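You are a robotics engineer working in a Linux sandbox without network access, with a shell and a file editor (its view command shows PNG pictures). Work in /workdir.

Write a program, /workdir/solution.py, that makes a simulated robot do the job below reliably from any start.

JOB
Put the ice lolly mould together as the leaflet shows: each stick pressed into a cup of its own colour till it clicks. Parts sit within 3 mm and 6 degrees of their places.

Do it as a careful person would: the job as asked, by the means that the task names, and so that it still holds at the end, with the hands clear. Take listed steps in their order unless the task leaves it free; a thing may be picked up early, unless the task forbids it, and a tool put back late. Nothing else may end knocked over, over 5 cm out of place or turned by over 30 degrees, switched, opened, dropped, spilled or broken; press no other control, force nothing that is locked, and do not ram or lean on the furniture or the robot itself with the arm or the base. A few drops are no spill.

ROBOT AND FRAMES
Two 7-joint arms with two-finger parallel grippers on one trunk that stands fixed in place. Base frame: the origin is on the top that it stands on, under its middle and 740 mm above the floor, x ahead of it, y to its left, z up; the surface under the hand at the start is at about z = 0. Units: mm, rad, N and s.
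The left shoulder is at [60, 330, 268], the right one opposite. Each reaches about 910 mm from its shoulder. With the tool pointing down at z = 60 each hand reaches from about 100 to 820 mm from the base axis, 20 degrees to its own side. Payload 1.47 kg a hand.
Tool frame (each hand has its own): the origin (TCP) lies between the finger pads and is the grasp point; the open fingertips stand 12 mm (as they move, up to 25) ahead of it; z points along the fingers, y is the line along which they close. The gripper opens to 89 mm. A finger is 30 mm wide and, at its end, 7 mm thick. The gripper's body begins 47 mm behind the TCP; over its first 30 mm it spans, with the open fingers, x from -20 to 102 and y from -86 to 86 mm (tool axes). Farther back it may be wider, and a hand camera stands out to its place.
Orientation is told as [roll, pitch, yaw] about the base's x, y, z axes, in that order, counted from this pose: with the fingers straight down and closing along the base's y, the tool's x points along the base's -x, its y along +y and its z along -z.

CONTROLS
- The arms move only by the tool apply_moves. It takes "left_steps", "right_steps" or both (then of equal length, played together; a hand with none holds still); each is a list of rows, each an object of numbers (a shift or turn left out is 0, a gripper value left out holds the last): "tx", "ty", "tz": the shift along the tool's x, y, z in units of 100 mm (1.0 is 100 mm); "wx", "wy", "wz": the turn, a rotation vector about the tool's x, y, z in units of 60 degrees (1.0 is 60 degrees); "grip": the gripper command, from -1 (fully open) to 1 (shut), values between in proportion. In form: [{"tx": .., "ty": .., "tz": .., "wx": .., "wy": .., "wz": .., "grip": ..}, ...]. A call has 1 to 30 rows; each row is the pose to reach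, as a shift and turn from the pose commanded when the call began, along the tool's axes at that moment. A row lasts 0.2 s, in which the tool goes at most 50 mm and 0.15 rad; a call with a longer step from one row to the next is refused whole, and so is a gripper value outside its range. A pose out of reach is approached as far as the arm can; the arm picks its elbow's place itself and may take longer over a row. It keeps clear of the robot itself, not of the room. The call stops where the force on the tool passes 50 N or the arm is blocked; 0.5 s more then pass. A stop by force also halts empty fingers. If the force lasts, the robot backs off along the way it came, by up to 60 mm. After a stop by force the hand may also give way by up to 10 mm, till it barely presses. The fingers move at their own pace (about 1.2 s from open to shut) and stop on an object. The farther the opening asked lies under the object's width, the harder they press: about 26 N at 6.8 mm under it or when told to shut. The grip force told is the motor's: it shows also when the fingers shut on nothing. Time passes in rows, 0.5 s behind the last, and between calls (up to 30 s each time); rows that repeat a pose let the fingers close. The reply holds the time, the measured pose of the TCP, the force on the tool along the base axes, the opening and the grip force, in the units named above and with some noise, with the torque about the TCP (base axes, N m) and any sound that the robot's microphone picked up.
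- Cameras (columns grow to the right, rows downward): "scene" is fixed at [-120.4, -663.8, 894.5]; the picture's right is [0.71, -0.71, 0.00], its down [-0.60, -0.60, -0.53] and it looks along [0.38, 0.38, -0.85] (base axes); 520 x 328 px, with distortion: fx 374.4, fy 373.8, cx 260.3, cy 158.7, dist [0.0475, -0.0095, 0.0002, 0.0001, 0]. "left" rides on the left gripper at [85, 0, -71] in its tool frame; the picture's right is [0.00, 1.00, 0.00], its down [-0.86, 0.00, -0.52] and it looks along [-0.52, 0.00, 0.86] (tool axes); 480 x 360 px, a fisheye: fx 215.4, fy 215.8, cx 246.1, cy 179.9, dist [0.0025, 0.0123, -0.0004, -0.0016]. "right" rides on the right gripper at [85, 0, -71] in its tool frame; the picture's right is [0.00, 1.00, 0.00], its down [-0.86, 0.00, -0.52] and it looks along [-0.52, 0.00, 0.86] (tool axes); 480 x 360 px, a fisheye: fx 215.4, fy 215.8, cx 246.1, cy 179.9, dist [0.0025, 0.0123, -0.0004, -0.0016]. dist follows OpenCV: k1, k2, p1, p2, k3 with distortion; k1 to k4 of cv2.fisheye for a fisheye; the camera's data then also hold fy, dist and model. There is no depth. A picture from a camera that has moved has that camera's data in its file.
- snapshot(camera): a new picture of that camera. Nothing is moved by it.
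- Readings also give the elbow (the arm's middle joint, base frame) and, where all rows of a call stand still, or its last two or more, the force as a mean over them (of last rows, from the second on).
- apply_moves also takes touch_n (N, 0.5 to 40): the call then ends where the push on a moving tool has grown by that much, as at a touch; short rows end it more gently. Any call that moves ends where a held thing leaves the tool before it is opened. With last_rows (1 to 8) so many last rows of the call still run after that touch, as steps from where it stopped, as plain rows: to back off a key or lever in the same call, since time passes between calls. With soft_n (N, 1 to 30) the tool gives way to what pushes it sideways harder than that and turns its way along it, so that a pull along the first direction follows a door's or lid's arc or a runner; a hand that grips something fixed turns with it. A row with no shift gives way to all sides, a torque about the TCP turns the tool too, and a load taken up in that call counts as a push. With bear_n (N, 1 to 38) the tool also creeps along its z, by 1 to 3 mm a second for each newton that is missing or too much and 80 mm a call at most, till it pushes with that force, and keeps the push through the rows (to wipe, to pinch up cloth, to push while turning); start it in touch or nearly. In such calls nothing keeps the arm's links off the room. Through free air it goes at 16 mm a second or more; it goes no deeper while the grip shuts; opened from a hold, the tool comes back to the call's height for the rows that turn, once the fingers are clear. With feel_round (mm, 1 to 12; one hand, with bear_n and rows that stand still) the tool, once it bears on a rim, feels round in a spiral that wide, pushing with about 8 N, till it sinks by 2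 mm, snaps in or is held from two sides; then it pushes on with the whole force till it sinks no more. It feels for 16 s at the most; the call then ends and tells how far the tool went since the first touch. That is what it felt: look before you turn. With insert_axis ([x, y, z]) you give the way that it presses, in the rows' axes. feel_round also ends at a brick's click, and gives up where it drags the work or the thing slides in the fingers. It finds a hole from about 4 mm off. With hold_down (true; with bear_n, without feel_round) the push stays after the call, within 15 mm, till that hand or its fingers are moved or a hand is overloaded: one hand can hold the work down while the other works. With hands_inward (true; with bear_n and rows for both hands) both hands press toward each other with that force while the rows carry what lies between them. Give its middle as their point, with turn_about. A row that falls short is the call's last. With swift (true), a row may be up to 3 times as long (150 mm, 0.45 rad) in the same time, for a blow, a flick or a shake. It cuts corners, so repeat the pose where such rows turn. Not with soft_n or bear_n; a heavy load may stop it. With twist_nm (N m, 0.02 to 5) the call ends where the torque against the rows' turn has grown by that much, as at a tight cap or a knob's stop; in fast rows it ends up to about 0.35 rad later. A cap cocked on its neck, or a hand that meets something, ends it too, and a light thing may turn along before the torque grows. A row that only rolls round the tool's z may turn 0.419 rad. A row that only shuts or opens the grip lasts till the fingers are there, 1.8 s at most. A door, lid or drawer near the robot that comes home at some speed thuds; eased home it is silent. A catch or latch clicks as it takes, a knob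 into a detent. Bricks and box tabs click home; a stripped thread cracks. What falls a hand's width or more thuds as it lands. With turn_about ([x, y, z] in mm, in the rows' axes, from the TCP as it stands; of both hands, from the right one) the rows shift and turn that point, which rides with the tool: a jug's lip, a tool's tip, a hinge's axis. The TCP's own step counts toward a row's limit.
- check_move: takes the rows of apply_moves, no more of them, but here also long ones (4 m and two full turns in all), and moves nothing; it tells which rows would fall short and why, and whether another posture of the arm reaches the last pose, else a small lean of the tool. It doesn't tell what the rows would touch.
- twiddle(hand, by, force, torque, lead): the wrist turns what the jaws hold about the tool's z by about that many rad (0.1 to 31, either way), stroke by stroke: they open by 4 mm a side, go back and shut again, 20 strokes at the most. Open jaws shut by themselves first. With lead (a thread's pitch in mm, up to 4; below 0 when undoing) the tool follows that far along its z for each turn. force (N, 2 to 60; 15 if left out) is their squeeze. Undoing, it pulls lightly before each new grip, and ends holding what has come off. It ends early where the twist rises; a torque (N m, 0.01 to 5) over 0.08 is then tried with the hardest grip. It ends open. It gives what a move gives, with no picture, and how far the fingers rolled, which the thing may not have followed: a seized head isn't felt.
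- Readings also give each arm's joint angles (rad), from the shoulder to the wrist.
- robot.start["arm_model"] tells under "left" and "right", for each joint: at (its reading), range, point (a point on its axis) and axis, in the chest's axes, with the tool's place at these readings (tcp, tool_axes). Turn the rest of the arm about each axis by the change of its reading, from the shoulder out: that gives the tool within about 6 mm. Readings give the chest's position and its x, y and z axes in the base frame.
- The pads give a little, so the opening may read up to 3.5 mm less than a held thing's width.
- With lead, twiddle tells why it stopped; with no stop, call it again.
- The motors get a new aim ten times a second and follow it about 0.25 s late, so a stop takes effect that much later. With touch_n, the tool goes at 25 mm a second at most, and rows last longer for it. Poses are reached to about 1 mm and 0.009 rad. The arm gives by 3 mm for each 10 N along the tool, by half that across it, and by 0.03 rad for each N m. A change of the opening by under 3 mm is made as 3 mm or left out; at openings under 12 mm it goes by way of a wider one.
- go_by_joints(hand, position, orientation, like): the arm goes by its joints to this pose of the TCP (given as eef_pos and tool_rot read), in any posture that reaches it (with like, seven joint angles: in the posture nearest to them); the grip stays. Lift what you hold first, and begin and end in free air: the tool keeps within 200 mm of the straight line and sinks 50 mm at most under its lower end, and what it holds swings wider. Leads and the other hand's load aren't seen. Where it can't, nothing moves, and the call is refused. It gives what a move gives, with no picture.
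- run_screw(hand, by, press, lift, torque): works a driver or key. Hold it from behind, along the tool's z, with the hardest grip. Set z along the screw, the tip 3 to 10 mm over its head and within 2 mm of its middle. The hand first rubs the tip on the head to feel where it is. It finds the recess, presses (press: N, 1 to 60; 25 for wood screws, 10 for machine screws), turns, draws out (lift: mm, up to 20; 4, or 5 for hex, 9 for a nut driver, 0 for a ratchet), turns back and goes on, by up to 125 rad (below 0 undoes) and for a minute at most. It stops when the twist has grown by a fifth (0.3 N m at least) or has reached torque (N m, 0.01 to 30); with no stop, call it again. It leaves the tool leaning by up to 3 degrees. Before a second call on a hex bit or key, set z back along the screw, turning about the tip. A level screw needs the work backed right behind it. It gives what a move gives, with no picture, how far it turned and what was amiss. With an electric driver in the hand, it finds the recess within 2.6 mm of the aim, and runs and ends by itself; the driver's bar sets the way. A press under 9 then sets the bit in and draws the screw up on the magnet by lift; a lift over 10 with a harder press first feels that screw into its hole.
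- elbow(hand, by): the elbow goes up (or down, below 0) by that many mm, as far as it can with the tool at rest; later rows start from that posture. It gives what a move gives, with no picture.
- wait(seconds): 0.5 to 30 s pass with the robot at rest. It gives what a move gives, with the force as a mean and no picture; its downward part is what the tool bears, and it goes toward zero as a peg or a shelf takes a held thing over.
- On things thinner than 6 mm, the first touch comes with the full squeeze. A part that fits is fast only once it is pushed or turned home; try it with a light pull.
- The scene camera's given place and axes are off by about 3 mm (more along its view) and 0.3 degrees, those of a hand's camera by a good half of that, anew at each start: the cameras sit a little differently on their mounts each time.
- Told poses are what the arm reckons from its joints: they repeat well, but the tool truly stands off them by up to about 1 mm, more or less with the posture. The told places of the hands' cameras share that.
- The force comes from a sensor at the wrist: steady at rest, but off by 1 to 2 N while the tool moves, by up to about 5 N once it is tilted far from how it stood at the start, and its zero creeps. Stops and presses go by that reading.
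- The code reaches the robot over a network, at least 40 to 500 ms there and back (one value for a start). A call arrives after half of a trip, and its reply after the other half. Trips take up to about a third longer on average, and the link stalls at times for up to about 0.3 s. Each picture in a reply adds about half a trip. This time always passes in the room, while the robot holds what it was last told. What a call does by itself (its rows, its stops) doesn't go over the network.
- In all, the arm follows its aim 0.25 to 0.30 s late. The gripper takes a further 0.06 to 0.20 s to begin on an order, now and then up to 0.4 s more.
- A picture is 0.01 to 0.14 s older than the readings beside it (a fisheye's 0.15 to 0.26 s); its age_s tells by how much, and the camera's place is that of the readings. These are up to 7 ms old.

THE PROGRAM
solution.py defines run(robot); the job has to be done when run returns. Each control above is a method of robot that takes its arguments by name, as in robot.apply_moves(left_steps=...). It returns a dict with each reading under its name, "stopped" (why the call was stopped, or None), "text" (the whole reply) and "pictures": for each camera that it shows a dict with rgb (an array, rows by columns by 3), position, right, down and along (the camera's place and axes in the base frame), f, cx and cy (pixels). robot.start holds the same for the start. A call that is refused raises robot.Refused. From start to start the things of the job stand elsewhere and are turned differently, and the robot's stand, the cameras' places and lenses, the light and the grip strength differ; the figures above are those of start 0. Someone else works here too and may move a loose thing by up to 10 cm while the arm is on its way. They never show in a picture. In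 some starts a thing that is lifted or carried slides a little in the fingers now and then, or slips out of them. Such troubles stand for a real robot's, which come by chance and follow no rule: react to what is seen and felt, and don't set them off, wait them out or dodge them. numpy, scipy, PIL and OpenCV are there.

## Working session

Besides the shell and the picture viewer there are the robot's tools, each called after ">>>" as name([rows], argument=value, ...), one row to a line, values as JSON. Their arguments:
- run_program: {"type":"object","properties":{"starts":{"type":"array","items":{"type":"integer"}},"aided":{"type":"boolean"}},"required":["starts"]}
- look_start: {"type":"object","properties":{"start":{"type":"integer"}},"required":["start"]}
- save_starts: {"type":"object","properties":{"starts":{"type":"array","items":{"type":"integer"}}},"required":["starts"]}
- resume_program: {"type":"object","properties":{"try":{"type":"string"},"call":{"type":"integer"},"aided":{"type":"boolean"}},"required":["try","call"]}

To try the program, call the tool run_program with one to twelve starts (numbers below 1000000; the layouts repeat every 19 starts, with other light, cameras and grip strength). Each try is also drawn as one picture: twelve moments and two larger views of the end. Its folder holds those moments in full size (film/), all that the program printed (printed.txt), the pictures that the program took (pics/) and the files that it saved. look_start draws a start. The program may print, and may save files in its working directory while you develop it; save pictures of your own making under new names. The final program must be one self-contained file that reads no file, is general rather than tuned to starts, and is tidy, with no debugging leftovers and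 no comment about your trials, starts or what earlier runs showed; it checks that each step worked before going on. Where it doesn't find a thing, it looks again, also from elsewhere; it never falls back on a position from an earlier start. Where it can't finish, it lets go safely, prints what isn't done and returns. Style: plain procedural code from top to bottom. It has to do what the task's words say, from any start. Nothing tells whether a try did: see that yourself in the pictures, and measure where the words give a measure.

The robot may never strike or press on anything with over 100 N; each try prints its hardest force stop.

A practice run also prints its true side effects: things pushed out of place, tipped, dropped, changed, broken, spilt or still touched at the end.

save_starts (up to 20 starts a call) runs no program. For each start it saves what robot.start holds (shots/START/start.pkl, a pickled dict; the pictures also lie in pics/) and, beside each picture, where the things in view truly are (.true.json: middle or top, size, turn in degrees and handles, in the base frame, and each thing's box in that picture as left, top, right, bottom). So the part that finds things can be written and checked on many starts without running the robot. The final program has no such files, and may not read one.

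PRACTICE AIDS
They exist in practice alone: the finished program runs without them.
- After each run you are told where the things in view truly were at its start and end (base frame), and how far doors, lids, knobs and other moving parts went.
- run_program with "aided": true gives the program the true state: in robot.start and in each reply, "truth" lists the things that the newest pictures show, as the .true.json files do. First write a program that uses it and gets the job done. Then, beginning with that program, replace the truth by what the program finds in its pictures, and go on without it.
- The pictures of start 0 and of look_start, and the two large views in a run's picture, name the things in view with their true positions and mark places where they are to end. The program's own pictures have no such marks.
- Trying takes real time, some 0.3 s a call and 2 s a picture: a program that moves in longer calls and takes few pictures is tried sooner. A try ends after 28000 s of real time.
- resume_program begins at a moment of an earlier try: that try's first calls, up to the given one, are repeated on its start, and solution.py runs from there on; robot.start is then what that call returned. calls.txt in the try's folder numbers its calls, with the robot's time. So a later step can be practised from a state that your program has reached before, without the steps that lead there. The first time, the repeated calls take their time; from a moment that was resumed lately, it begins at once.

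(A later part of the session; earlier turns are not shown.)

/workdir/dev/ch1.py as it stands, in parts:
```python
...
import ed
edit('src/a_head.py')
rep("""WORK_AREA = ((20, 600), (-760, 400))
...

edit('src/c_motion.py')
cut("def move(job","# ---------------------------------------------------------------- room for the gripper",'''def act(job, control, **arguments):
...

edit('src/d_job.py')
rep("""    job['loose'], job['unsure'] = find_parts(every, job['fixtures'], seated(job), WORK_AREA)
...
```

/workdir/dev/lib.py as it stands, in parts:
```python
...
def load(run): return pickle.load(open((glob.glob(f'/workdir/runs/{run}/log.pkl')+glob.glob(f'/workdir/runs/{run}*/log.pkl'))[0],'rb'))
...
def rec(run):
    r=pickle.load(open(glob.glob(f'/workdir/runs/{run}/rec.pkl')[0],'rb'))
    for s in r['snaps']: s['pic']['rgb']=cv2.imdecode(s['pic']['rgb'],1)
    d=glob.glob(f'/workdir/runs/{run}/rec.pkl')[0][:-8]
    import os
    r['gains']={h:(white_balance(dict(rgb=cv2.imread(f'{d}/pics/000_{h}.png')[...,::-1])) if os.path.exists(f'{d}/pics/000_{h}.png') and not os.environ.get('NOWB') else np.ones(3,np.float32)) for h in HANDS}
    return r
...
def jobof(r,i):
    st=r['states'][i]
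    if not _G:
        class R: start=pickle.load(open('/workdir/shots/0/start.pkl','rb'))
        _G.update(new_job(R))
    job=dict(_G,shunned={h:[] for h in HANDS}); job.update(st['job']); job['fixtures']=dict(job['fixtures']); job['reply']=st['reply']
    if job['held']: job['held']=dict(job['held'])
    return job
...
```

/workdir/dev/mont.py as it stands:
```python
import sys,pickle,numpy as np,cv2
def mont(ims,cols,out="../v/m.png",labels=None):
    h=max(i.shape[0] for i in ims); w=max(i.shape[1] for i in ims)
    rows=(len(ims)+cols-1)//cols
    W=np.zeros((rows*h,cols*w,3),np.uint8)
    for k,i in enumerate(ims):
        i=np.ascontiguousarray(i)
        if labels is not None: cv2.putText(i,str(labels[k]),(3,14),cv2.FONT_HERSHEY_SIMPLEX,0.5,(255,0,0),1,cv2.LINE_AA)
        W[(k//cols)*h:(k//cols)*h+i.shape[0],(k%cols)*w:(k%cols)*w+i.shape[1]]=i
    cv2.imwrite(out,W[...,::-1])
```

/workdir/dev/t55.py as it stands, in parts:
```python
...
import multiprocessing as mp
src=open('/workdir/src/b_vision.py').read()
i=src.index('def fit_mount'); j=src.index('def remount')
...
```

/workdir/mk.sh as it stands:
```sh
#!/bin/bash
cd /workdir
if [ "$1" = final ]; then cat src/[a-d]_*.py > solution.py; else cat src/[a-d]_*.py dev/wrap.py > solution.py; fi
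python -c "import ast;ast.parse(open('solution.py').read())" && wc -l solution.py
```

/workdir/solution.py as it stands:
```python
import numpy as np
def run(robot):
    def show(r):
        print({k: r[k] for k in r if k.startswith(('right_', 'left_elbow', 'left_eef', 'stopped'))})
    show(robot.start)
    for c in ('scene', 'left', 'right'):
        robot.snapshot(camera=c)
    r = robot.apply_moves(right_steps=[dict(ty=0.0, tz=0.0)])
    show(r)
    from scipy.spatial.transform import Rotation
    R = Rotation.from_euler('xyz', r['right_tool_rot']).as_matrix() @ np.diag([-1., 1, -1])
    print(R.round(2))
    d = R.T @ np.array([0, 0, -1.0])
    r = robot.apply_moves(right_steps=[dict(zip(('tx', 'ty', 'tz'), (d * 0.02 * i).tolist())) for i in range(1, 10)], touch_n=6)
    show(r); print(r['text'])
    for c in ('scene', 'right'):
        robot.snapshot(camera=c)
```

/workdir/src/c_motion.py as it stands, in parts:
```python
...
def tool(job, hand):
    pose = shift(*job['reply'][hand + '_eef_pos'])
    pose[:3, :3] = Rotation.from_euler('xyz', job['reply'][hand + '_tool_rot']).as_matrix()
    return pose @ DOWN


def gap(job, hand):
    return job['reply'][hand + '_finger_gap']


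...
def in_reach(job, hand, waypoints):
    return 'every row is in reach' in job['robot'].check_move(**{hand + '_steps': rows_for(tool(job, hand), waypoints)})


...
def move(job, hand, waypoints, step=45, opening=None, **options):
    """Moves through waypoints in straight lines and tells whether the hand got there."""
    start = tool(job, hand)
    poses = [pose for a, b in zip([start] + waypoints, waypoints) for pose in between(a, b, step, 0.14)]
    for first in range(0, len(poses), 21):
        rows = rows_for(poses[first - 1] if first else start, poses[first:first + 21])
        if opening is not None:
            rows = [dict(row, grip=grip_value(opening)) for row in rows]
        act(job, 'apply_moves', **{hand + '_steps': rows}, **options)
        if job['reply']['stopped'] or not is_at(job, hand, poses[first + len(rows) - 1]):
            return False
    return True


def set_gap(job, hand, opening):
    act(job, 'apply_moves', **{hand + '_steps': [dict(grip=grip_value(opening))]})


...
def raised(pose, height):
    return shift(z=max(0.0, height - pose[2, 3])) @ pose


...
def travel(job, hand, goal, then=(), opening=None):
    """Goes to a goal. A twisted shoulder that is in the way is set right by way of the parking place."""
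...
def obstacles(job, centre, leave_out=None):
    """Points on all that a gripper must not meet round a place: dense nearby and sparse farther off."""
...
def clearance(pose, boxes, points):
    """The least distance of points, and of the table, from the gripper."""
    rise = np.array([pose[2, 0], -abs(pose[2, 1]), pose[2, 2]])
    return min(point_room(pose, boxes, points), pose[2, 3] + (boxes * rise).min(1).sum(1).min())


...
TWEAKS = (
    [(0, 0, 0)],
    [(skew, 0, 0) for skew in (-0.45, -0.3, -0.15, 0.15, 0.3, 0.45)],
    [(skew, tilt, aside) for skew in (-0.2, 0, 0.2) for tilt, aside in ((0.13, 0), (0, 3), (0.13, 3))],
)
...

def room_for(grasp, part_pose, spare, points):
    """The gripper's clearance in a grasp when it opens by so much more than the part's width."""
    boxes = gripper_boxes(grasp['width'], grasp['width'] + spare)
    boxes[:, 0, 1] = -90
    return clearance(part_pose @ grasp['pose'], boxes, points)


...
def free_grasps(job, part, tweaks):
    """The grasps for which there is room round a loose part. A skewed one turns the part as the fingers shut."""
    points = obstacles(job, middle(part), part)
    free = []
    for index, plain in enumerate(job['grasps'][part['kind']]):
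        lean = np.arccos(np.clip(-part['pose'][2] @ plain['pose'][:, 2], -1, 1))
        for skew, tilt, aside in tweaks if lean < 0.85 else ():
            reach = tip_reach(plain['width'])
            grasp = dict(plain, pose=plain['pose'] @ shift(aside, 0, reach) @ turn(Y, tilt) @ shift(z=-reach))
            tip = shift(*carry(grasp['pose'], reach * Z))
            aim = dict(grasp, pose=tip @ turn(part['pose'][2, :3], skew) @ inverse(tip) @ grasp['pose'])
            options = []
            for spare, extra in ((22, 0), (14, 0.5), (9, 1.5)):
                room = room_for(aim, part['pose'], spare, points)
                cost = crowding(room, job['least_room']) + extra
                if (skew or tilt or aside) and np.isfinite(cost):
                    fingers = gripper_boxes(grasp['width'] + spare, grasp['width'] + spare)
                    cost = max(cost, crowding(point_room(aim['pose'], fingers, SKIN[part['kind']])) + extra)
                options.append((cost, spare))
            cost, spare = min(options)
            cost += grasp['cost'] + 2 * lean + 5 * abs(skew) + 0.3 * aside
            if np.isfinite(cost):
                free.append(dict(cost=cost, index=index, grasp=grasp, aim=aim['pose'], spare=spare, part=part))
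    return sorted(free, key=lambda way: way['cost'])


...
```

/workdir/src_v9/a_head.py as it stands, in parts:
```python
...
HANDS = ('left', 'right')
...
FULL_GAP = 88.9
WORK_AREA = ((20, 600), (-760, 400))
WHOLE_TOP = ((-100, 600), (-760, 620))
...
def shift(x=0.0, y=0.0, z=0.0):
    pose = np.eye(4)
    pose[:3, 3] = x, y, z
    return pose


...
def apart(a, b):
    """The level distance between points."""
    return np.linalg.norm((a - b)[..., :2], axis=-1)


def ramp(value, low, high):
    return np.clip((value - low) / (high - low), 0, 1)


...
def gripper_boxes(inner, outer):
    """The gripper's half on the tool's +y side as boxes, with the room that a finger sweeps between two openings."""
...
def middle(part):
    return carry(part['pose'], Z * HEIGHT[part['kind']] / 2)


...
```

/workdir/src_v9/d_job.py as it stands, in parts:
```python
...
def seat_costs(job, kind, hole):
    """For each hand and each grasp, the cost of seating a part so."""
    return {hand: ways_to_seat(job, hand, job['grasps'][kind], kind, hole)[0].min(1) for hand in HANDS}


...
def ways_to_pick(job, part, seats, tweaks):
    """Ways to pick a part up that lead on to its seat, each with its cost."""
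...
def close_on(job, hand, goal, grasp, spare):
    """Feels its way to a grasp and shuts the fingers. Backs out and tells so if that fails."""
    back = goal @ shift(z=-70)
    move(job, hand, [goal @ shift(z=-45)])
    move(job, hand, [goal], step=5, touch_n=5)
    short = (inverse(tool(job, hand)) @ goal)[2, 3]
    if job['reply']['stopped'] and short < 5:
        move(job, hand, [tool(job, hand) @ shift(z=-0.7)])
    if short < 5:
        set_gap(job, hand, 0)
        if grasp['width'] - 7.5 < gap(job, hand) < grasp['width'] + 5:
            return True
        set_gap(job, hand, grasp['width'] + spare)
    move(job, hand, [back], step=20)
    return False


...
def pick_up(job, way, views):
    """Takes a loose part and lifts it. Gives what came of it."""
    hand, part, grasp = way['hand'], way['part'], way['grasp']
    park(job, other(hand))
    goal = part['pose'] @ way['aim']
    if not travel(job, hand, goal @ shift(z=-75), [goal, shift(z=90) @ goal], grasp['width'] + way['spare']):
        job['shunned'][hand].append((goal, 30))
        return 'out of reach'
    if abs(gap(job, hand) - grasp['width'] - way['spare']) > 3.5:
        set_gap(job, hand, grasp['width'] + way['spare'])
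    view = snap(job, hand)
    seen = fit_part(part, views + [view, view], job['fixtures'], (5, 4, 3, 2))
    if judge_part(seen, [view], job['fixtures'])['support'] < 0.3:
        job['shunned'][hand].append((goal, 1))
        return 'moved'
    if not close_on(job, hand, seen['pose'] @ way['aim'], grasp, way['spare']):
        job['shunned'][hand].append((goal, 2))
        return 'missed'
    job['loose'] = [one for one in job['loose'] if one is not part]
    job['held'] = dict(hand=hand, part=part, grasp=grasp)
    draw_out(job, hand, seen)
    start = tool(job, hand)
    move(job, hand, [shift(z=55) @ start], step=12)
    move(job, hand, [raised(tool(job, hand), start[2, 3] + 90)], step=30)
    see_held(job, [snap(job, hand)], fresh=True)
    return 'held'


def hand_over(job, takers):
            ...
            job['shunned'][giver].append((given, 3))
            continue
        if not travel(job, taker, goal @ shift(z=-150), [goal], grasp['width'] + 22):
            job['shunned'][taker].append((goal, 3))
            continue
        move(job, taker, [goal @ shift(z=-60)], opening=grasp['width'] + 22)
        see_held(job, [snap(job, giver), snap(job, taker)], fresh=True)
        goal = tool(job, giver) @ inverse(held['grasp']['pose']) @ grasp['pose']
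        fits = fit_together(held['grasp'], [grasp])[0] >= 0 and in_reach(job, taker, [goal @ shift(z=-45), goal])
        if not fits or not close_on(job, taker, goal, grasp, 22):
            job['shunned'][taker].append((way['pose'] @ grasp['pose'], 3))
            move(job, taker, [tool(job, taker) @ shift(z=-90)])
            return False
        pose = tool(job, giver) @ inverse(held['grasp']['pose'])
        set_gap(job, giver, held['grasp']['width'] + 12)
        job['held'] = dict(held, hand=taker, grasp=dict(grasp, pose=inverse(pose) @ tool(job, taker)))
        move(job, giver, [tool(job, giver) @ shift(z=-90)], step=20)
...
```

```bash
cd /workdir; ./mk.sh; cd dev; cat > t65.py <<'EOF'
from lib import *
import re
n=0
for f in sorted(glob.glob('/workdir/runs/0[123]*_start*/rec.pkl')):
    name=f.split('/')[-2]
    if name[:3] not in ('015','018','019','027','030','031'): continue
    r=pickle.load(open(f,'rb')); lines=open(f[:-7]+'log.txt').read().split('\n')
    for j,line in enumerate(lines):
        m=re.search(r'look_closely -> \w+ \[(.*?)\] views (\d) P(\d+).* S(\d+)',line)
        if not m or 'pick_up' not in lines[j+1]: continue
        P,S=int(m[3]),int(m[4])
        if P+1>=len(r['snaps']): continue
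        s=r['snaps'][P+1]
        if s['gap']>80: continue
        job=jobof(r,S); T=s['tool']; tip=(T@shift(z=90))[:3,3]
        if not job['loose']: continue
        part=min(job['loose'],key=lambda p:np.linalg.norm(middle(p)-tip))
        pts=obstacles(job,middle(part),part); bx=gripper_boxes(s['gap'],s['gap']); bx[:,0,1]=-90
        c=[clearance(T@shift(z=d),bx,pts) for d in (0,15,30,45,60,75)]
        n+=1
        if min(c[:5])<min(c[5]-1,4):
            res=[l for l in lines[j+1:j+14] if 'close_on' in l or 'pick_up ->' in l][:1]
            print(name,S,'tilt',round(np.degrees(np.arccos(-T[2,2]))),np.round(c),lines[j+1].split('pick_up')[1][:28],res[0].split('->')[1] if res else '')
print(n)
EOF
python t65.py
```

```text
1779 solution.py
019_start66 22 tilt 12 [12. 10. -3. -7. -1.  2.]  right cost 10.0 w41 z[0.0,   True gap 42.4 off [0.1, -0.0, 0.4]
027_start114 18 tilt 8 [15.  3.  3.  4.  4.  6.]  right cost 9.0 w41 z[0.0, -  True gap 42.5 off [0.5, 0.8, -0.9]
031_start141 57 tilt 35 [-10.  -3.  -2.  -2.   1.   1.]  right cost 23.2 w9 z[-0.0,   OUT OF REACH
613
```

```bash
cd /workdir; python - <<'EOF'
def sub(f,a,b):
    s=open(f).read(); assert s.count(a)==1,(f,a,s.count(a)); open(f,'w').write(s.replace(a,b))
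A,B,C,D=('src/'+n for n in ('a_head.py','b_vision.py','c_motion.py','d_job.py'))
sub(C,'''def room_for(grasp, part_pose, spare, points):
    """The gripper's clearance in a grasp when it opens by so much more than the part's width."""
    boxes = gripper_boxes(grasp['width'], grasp['width'] + spare)
    boxes[:, 0, 1] = -90
''','''def room_for(grasp, part_pose, spare, points, approach=0):
    """The gripper's clearance in a grasp, and on the way in, when it opens by so much more than the part's width."""
    boxes = gripper_boxes(grasp['width'], grasp['width'] + spare)
    boxes[:, 0, 1] = -90
    boxes[:, 0, 2] -= approach
''')
sub(C,"""            if np.isfinite(cost):
                free.append(""","""            if np.isfinite(cost):
                cost += 8 * ramp(room_for(aim, part['pose'], spare, points, APPROACH), job['least_room'], -4)
                free.append(""")
sub(A,"WORK_AREA = ","APPROACH = 45  # the last stretch of the way to a grasp, which runs along the fingers\nWORK_AREA = ")
sub(D,"""    back = goal @ shift(z=-70)
    move(job, hand, [goal @ shift(z=-45)])
    move(job, hand, [goal], step=5, touch_n=5)
""","""    start, back = tool(job, hand), goal @ shift(z=-APPROACH)
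    move(job, hand, [back, goal], step=5, touch_n=5)
""")
sub(D,"""    move(job, hand, [back], step=20)
    return False
""","""    move(job, hand, [back, start] if short < APPROACH - 5 else [start], step=20)
    return False
""")
sub(D,"""    goal = part['pose'] @ way['aim']
    if not travel(job, hand, goal @ shift(z=-75), [goal, shift(z=90) @ goal], grasp['width'] + way['spare']):
""","""    goal, opening = part['pose'] @ way['aim'], grasp['width'] + way['spare']
    points, boxes = obstacles(job, middle(part), part), gripper_boxes(0, opening)
    starts = [goal @ shift(z=-APPROACH - 30)] + [shift(z=up) @ goal @ shift(z=-APPROACH) for up in (30, 45, 60)]
    start = max(starts, key=lambda pose: min(clearance(pose, boxes, points), 8))
    if not travel(job, hand, start, [goal, shift(z=90) @ goal], opening):
""")
sub(D,"""    if abs(gap(job, hand) - grasp['width'] - way['spare']) > 3.5:
        set_gap(job, hand, grasp['width'] + way['spare'])
""","""    if abs(gap(job, hand) - opening) > 3.5:
        set_gap(job, hand, opening)
""")
sub(D,"""    start = tool(job, hand)
    move(job, hand, [shift(z=55) @ start], step=12)
    move(job, hand, [raised(tool(job, hand), start[2, 3] + 90)], step=30)
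""","""    low = tool(job, hand)
    move(job, hand, [shift(z=55) @ low], step=12)
    move(job, hand, [raised(tool(job, hand), low[2, 3] + 90)], step=30)
""")
sub(D,"in_reach(job, taker, [goal @ shift(z=-45), goal])","in_reach(job, taker, [goal])")
EOF
./mk.sh; awk 'length>120' src/*.py; cd dev; cat > t66.py <<'EOF'
from lib import *
for name,S,kind,hole in (('031_start141',48,'stick',4),('031_start141',57,'stick',4),('019_start66',22,'cup',None),('031_start130',45,'stick',None)):
    r=pickle.load(open(f'/workdir/runs/{name}/rec.pkl','rb')); job=jobof(r,S)
    job['shunned']={h:[] for h in HANDS}
    line=[l for l in open(f'/workdir/runs/{name}/log.txt') if l.rstrip().endswith(f' S{S}')][0]
    spot=np.array(eval(line.split('[')[1].split(']')[0]))
    part=min(job['loose'],key=lambda p:apart(middle(p),spot))
    hole=[h for h in range(6) if job['plan'][h]==part['colour'] and (part['kind'],h) not in job['done']][0]
    seats=seat_costs(dict(job,loose=[p for p in job['loose'] if p is not part]),part['kind'],hole)
    for lr in (1,0,-2):
        job['least_room']=lr; t=time.time()
        ways=[w for tw in TWEAKS for w in ways_to_pick(job,part,seats,tw)]
        print(name,S,lr,round(time.time()-t,1))
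        for w in sorted(ways,key=lambda w:w['cost'])[:3]:
            goal=part['pose']@w['aim']; pts=obstacles(job,middle(part),part); bx=gripper_boxes(0,w['grasp']['width']+w['spare'])
            starts=[goal@shift(z=-75)]+[shift(z=up)@goal@shift(z=-45) for up in (30,45,60)]
            print('   ',w['hand'],round(w['cost'],1),w['grasp']['width'],w['spare'],goal[:3,2].round(2),round(room_for(dict(w['grasp'],pose=w['aim']),part['pose'],w['spare'],pts,45),1),[round(clearance(p,bx,pts)) for p in starts])
EOF
python t66.py
```

```text
1784 solution.py
031_start141 48 1 6.8
    right 20.1 9 22 [ 0.34 -0.47 -0.81] 6.4 [8, 18, 23, 30]
    right 20.8 9 22 [ 0.34 -0.47 -0.81] 4.9 [6, 15, 23, 28]
    right 22.0 9 22 [ 0.34 -0.47 -0.81] 2.2 [10, 21, 25, 30]
031_start141 48 0 7.2
    right 15.2 11 9 [ 0.2  -0.29 -0.94] 0.3 [30, 30, 30, 30]
    right 15.2 11 9 [ 0.2  -0.29 -0.94] 0.3 [22, 30, 30, 30]
    right 15.6 11 22 [ 0.08 -0.05 -1.  ] 0.1 [30, 30, 30, 30]
031_start141 48 -2 7.6
    right 15.2 11 9 [ 0.2  -0.29 -0.94] 0.3 [30, 30, 30, 30]
    right 15.2 11 9 [ 0.2  -0.29 -0.94] 0.3 [22, 30, 30, 30]
    right 15.6 11 22 [ 0.08 -0.05 -1.  ] 0.1 [30, 30, 30, 30]
031_start141 57 1 6.9
    right 20.2 9 22 [ 0.35 -0.46 -0.82] 6.2 [10, 20, 24, 30]
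    right 20.8 9 22 [ 0.35 -0.46 -0.82] 5.7 [6, 15, 24, 28]
    right 22.2 9 22 [ 0.35 -0.46 -0.82] 2.2 [10, 21, 27, 30]
031_start141 57 0 7.7
    right 15.1 11 9 [ 0.21 -0.28 -0.94] 0.4 [30, 30, 30, 30]
    right 15.1 11 9 [ 0.21 -0.28 -0.94] 0.4 [23, 30, 30, 30]
    right 15.6 11 22 [ 0.08 -0.04 -1.  ] 0.0 [29, 30, 30, 30]
031_start141 57 -2 8.4
    right 15.1 11 9 [ 0.21 -0.28 -0.94] 0.4 [30, 30, 30, 30]
    right 15.1 11 9 [ 0.21 -0.28 -0.94] 0.4 [23, 30, 30, 30]
    right 15.6 11 22 [ 0.08 -0.04 -1.  ] 0.0 [29, 30, 30, 30]
019_start66 22 1 1.4
    right 10.5 41 22 [ 0.03 -0.15 -0.99] 2.5 [12, 17, 24, 30]
    right 10.6 41 22 [ 0.03 -0.15 -0.99] 1.4 [12, 17, 21, 30]
    right 11.1 41 22 [ 0.13 -0.16 -0.98] 2.7 [16, 20, 25, 27]
019_start66 22 0 1.9
    right 10.1 41 22 [ 0.13 -0.16 -0.98] 0.9 [16, 20, 26, 30]
    right 10.5 41 22 [ 0.03 -0.15 -0.99] 2.5 [12, 17, 24, 30]
    right 10.6 41 22 [ 0.03 -0.15 -0.99] 1.4 [12, 17, 21, 30]
019_start66 22 -2 2.2
    right 9.4 41 22 [-0.   -0.15 -0.99] -1.6 [16, 20, 24, 24]
    right 9.7 41 22 [-0.   -0.15 -0.99] -2.0 [16, 17, 23, 24]
    right 10.1 41 22 [ 0.13 -0.16 -0.98] 0.9 [16, 20, 26, 30]
031_start130 45 1 5.2
    right 16.6 48 14 [-0.32 -0.12 -0.94] 1.8 [30, 30, 30, 30]
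    right 16.7 48 14 [-0.32 -0.12 -0.94] 1.8 [30, 30, 30, 30]
    right 17.5 48 9 [-0.08 -0.03 -1.  ] 1.6 [30, 30, 30, 30]
031_start130 45 0 5.3
    right 16.6 48 14 [-0.32 -0.12 -0.94] 1.8 [30, 30, 30, 30]
    right 16.7 48 14 [-0.32 -0.12 -0.94] 1.8 [30, 30, 30, 30]
    right 17.3 48 14 [-0.08 -0.03 -1.  ] 0.5 [30, 30, 30, 30]
031_start130 45 -2 5.6
    right 16.6 48 14 [-0.32 -0.12 -0.94] 1.8 [30, 30, 30, 30]
    right 16.7 48 14 [-0.32 -0.12 -0.94] 1.8 [30, 30, 30, 30]
    right 17.3 48 14 [-0.08 -0.03 -1.  ] 0.5 [30, 30, 30, 30]
```

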